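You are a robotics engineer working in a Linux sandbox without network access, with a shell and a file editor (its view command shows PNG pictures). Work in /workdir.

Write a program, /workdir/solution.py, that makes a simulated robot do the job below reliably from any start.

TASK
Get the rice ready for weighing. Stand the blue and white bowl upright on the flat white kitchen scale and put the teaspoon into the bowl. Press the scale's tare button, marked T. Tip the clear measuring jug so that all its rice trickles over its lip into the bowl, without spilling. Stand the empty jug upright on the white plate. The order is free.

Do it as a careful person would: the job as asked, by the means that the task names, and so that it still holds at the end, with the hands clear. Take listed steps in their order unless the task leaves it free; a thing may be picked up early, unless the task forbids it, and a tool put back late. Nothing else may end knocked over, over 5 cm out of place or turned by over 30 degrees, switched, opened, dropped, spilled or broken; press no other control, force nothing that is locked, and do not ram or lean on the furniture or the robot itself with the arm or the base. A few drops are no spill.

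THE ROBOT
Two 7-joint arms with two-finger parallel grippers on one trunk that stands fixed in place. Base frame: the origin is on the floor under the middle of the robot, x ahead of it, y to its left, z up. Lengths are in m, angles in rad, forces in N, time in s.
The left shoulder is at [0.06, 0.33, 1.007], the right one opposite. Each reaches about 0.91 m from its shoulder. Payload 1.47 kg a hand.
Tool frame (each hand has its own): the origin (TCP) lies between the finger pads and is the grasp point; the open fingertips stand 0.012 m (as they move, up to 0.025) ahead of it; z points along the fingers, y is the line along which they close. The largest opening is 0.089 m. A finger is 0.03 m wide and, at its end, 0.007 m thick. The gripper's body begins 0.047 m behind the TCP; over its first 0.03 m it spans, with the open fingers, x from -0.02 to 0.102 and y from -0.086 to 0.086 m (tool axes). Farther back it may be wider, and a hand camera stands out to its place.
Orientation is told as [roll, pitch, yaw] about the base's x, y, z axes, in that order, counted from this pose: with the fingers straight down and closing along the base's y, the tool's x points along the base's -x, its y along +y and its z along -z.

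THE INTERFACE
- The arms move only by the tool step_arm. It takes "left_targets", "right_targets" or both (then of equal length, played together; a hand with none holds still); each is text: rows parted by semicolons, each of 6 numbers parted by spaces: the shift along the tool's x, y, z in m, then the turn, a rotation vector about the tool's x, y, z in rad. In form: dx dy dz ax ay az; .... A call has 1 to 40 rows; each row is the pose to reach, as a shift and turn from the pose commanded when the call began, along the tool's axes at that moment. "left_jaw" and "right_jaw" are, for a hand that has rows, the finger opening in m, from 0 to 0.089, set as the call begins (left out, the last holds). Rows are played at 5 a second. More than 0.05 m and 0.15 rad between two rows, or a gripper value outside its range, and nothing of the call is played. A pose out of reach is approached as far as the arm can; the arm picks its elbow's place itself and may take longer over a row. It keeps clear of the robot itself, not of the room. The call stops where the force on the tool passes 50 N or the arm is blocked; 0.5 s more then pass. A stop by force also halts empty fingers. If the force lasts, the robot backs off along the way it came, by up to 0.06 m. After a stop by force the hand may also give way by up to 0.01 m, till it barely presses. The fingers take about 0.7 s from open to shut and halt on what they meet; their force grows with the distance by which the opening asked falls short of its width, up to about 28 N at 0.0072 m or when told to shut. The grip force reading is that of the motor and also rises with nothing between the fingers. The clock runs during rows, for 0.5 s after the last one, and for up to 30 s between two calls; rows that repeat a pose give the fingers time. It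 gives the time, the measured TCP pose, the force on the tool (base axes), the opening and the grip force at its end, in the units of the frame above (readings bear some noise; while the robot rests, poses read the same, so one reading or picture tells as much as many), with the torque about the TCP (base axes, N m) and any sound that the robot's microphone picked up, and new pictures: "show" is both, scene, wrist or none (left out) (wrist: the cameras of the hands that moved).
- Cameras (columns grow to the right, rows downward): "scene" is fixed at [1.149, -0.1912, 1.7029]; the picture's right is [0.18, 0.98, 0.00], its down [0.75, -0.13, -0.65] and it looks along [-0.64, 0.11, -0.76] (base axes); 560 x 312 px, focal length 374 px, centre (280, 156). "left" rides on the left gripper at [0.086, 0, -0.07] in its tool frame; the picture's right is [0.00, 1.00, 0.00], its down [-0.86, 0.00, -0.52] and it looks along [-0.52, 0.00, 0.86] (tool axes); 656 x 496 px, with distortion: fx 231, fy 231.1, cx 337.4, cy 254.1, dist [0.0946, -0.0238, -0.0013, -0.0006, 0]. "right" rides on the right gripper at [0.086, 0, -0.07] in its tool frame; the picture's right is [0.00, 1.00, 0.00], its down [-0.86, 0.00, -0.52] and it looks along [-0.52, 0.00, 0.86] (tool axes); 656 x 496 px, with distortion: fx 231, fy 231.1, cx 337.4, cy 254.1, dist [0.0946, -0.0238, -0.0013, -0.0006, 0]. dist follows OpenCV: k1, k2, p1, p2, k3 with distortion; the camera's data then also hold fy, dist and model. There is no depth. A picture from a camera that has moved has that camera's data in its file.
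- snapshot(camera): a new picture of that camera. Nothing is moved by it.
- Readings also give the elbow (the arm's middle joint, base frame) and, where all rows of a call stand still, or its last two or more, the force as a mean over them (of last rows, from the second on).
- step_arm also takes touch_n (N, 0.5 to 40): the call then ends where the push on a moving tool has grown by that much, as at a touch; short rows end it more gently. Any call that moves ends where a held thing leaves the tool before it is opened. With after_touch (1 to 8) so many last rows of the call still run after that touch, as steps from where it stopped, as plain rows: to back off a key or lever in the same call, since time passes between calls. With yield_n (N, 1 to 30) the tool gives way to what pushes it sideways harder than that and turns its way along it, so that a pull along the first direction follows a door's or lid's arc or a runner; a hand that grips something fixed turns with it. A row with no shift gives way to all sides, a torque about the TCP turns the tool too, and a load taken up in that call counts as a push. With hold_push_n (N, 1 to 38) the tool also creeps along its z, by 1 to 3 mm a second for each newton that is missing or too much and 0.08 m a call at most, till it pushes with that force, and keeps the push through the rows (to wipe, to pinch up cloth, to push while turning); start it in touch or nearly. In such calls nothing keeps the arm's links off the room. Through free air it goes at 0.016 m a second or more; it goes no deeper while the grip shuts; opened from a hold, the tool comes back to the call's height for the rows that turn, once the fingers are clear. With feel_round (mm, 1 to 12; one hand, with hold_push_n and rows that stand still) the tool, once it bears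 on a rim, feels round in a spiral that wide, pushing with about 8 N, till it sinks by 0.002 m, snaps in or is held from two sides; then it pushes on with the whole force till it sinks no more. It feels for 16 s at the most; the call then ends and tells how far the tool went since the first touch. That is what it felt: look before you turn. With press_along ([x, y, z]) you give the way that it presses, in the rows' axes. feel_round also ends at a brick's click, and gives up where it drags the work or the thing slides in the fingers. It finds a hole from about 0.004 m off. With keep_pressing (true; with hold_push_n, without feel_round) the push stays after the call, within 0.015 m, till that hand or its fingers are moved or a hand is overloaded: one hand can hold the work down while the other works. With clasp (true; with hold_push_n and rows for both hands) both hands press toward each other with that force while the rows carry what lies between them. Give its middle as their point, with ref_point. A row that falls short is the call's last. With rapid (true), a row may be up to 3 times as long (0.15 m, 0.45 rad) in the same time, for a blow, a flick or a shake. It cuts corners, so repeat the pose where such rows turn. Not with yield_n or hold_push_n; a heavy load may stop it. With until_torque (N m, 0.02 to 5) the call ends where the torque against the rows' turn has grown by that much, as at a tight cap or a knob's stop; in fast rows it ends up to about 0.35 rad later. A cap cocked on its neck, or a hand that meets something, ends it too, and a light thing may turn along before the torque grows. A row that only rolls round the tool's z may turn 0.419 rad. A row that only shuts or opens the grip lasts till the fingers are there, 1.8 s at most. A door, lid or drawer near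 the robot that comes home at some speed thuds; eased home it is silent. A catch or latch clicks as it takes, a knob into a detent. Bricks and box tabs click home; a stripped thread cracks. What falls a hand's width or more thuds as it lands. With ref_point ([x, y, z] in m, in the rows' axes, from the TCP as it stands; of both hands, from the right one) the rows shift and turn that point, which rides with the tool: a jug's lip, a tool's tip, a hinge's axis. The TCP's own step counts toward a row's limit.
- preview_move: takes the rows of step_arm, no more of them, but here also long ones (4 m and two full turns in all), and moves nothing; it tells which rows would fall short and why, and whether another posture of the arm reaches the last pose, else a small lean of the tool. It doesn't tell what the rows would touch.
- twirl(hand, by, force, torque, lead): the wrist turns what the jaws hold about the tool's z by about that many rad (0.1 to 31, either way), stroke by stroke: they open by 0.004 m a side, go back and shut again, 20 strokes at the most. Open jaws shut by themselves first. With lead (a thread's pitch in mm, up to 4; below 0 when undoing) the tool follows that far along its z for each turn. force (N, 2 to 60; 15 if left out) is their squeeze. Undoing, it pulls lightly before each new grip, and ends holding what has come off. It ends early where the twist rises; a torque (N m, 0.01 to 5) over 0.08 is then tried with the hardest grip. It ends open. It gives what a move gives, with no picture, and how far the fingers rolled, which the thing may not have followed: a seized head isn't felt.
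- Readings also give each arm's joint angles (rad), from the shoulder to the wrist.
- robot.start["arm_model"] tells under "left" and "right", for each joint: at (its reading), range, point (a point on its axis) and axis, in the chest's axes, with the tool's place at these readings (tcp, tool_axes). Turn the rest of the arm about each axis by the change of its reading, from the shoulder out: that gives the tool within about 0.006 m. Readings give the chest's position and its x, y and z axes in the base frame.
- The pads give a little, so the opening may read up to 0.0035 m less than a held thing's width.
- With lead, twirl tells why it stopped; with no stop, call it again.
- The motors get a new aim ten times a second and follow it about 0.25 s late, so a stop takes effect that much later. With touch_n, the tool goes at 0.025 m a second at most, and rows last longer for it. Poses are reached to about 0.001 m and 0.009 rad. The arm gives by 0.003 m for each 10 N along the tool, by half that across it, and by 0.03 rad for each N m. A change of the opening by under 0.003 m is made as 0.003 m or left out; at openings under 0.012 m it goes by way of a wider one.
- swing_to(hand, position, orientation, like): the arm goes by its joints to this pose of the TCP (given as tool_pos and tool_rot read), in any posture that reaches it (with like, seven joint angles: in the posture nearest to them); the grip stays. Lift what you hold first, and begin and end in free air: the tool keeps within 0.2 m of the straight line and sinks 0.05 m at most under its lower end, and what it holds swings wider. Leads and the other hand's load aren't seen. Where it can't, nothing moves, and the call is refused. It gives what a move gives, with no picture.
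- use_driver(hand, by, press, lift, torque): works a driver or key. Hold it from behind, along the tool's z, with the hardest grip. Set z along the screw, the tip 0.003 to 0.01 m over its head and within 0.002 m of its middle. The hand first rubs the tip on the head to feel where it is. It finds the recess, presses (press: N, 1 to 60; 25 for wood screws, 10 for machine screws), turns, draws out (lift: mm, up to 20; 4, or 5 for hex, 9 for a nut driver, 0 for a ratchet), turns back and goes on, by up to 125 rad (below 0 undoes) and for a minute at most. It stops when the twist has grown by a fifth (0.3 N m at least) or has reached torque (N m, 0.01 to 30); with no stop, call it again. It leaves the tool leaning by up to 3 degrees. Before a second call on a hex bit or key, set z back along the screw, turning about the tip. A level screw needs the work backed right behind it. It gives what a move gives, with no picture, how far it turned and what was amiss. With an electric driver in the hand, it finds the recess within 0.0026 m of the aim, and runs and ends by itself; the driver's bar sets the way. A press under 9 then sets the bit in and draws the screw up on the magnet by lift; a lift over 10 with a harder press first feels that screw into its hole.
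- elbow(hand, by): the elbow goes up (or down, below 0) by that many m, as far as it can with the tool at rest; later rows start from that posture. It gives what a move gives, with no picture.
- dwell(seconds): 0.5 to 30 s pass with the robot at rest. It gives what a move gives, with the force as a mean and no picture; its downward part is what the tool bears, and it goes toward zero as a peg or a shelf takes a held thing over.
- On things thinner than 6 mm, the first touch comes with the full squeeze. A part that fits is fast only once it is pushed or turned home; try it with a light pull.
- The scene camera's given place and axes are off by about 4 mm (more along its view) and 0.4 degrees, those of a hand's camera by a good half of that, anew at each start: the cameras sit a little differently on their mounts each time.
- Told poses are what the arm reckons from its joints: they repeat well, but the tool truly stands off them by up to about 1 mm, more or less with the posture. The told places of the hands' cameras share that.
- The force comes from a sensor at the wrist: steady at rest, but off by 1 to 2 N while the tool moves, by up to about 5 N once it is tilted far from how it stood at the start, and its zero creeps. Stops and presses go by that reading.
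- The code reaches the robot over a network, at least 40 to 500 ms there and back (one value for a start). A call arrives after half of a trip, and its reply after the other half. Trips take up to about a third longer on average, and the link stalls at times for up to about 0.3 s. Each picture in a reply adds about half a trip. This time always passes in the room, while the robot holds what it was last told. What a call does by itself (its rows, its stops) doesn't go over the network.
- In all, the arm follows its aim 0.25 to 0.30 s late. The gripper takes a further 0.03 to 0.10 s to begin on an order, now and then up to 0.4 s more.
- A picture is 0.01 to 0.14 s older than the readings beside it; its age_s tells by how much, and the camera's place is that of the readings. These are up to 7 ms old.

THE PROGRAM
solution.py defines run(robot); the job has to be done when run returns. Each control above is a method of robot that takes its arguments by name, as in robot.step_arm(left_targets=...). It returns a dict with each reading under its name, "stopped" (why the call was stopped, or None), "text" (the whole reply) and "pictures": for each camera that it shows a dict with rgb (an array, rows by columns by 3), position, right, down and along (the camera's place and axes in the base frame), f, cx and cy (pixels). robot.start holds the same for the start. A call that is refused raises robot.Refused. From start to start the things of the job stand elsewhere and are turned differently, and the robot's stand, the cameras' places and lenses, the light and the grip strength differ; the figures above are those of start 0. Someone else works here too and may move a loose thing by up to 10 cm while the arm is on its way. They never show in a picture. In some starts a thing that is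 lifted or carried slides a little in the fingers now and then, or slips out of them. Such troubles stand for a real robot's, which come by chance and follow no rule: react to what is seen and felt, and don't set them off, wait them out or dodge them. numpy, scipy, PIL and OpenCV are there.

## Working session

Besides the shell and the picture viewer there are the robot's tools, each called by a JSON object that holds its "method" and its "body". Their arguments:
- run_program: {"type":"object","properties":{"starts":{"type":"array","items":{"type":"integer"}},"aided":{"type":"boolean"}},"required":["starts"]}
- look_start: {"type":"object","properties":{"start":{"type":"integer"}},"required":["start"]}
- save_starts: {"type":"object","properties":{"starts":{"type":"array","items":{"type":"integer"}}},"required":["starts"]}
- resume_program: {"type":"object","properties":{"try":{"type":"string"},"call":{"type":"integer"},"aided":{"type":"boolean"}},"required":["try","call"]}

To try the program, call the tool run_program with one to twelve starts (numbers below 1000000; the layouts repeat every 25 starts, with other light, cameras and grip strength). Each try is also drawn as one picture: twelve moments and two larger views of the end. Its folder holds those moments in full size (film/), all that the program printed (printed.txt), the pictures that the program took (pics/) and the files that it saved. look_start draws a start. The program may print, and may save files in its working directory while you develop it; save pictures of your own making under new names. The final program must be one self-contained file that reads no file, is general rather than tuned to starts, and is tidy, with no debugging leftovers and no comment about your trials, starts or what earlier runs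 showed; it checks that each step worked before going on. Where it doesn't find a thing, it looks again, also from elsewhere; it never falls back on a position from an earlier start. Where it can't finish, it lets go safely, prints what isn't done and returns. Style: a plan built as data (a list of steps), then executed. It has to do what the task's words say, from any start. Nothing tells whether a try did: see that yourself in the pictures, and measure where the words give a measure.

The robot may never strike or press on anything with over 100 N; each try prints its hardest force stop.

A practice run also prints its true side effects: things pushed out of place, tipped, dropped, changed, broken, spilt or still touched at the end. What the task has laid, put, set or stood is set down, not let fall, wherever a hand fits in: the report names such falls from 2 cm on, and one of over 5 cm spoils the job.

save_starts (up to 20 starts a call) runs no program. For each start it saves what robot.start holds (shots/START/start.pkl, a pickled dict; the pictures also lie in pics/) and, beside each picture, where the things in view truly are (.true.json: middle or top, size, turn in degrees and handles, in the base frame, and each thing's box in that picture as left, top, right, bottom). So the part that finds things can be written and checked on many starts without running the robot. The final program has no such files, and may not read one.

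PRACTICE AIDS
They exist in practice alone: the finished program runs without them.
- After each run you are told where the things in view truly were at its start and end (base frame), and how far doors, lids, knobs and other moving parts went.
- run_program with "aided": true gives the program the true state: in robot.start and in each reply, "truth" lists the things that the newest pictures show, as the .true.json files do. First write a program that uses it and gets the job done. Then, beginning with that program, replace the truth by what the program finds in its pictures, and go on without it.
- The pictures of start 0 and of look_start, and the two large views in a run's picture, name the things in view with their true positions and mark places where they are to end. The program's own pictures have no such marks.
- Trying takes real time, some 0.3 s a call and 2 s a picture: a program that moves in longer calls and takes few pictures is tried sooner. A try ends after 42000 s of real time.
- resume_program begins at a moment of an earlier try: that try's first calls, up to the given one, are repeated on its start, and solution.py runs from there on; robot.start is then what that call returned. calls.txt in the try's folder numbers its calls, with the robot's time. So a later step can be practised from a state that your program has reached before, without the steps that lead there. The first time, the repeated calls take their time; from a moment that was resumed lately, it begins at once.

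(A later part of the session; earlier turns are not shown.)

View /workdir/v/disp_all.png

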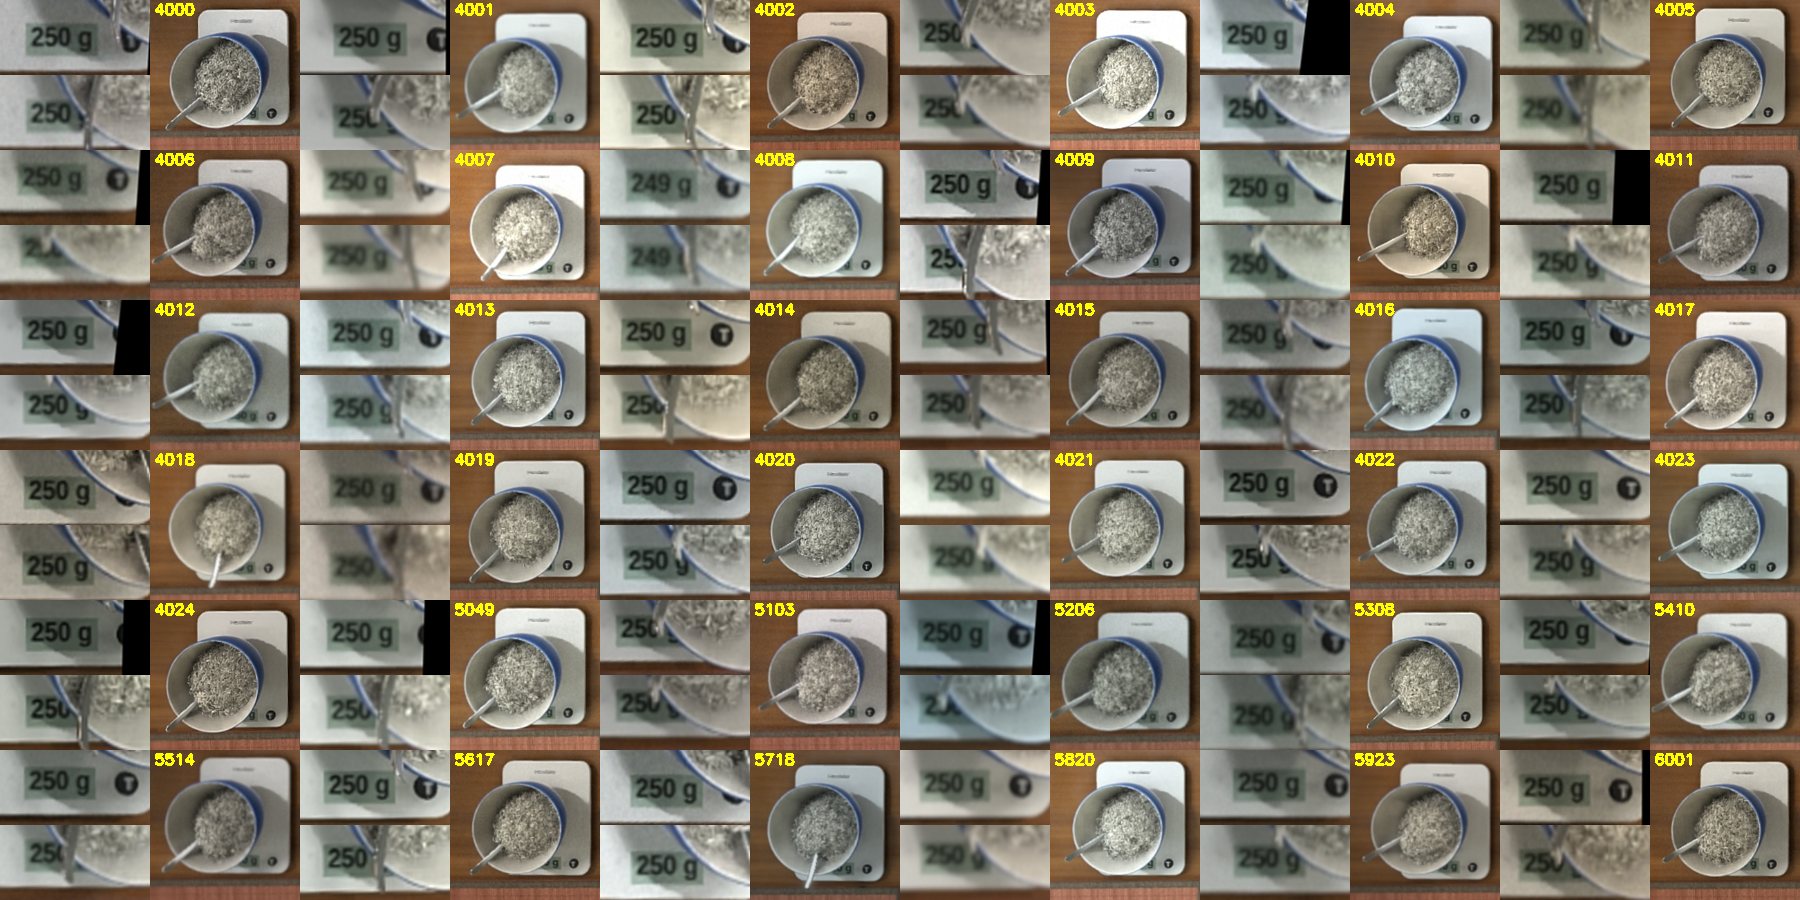

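View /workdir/v/end030.png

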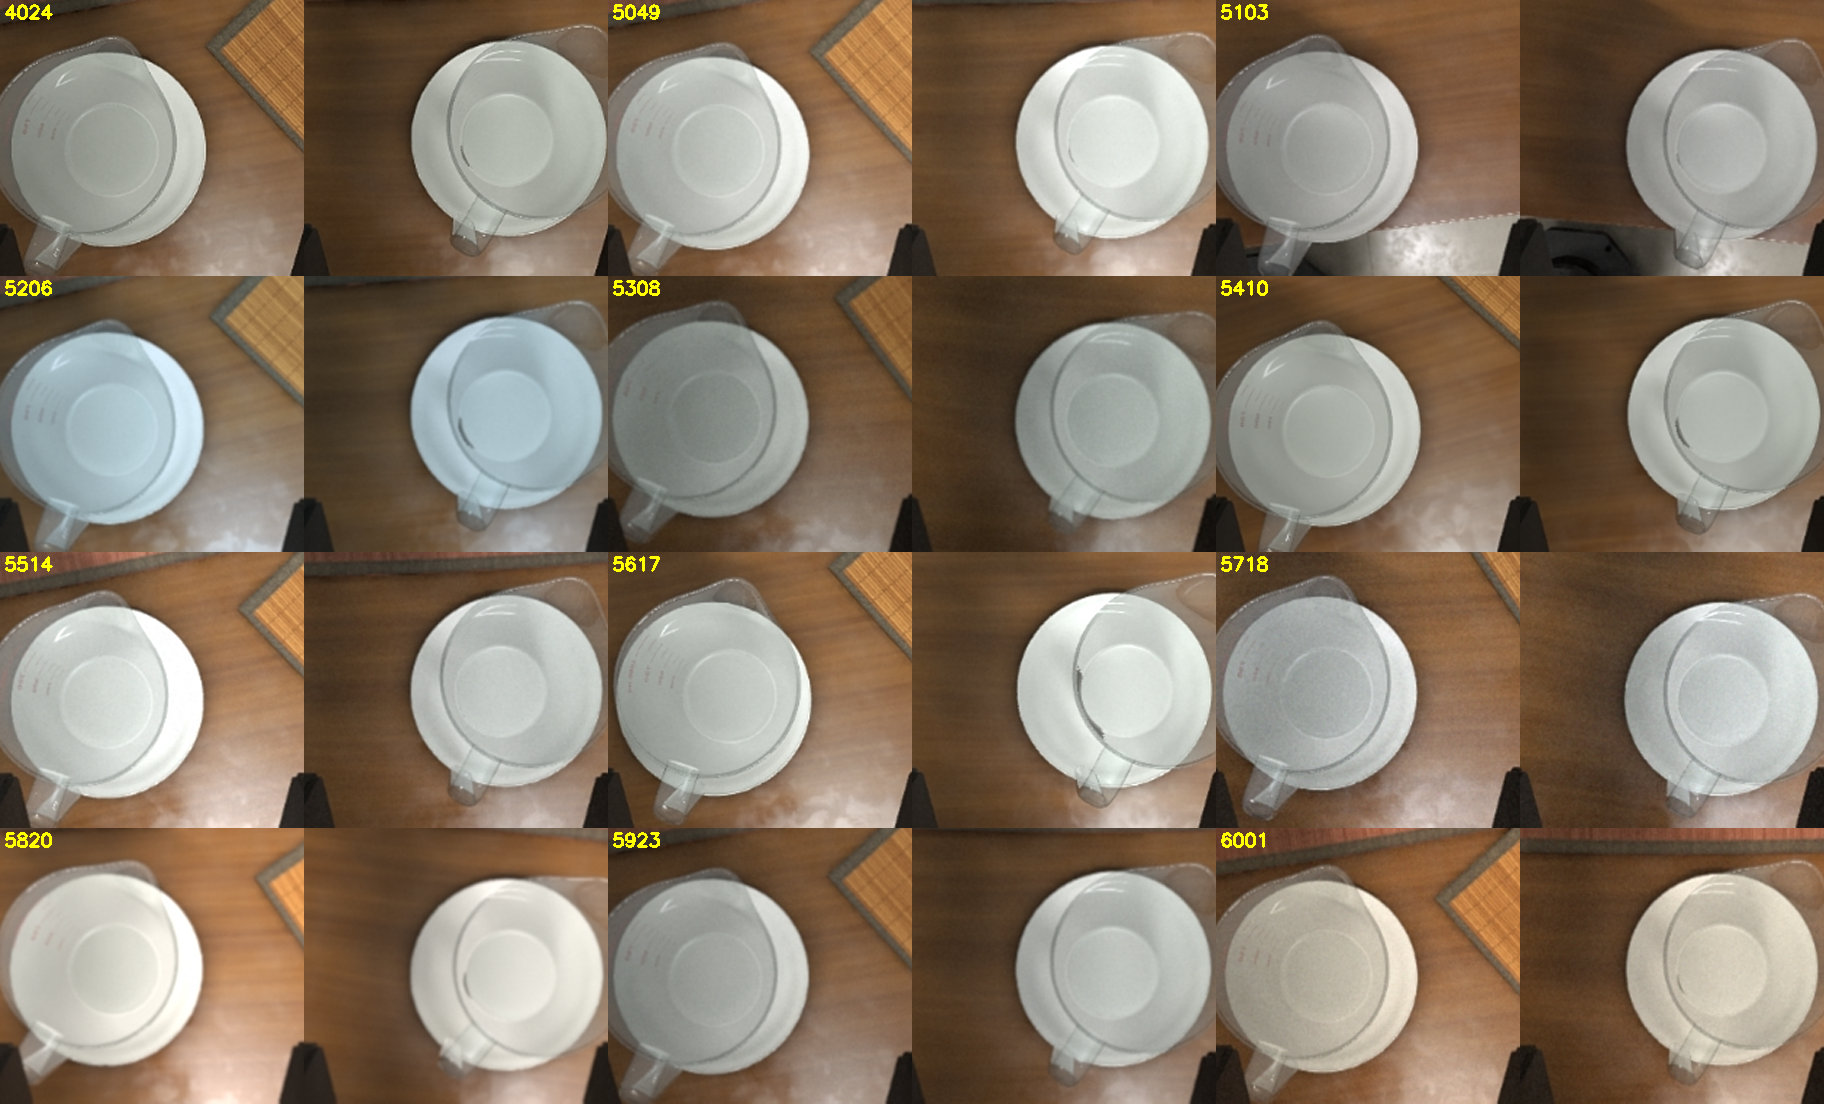

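View /workdir/runs/030_start5514/film.png

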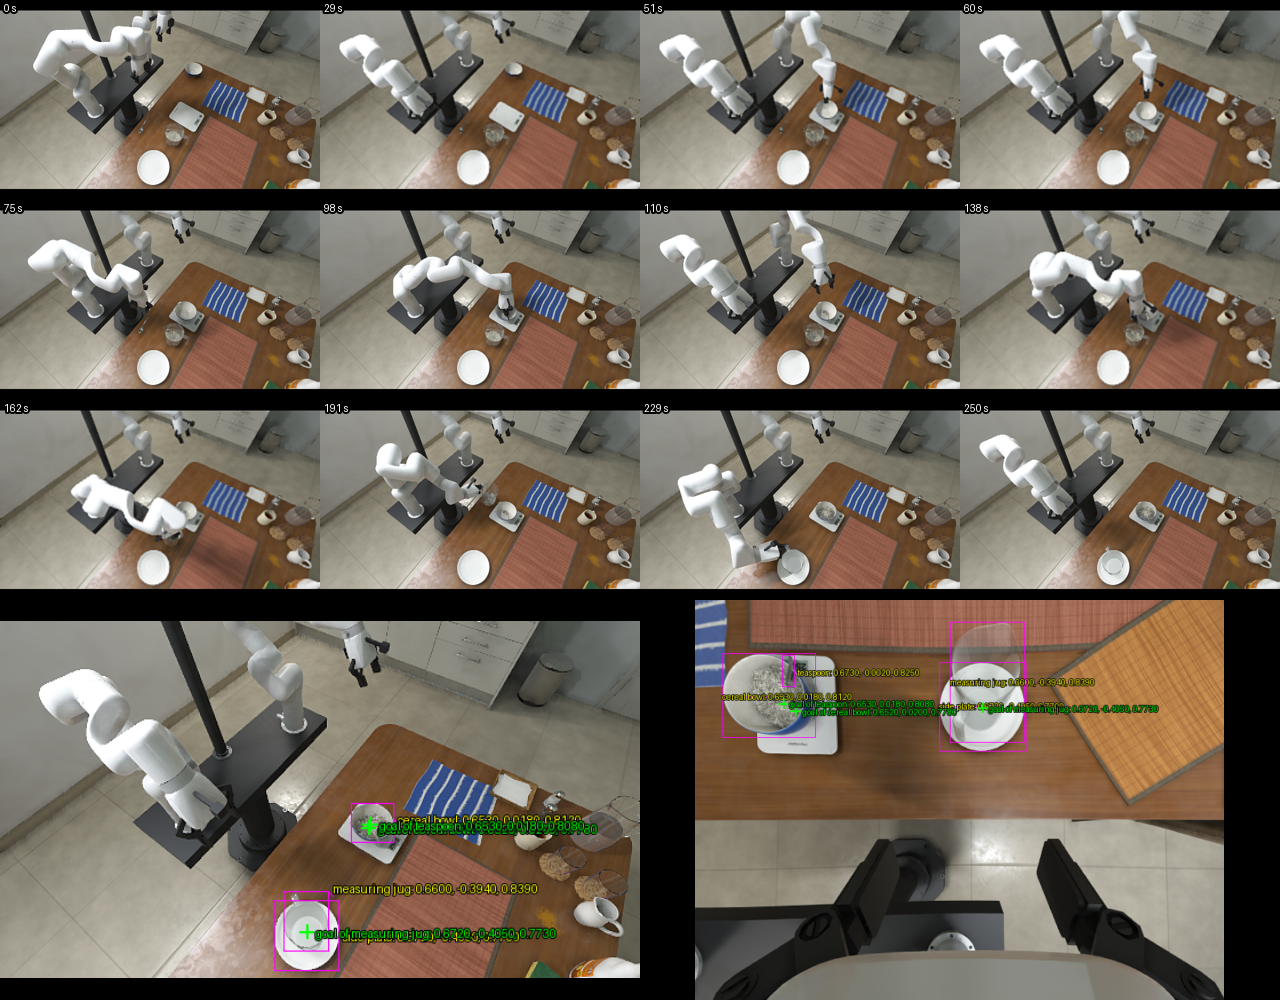

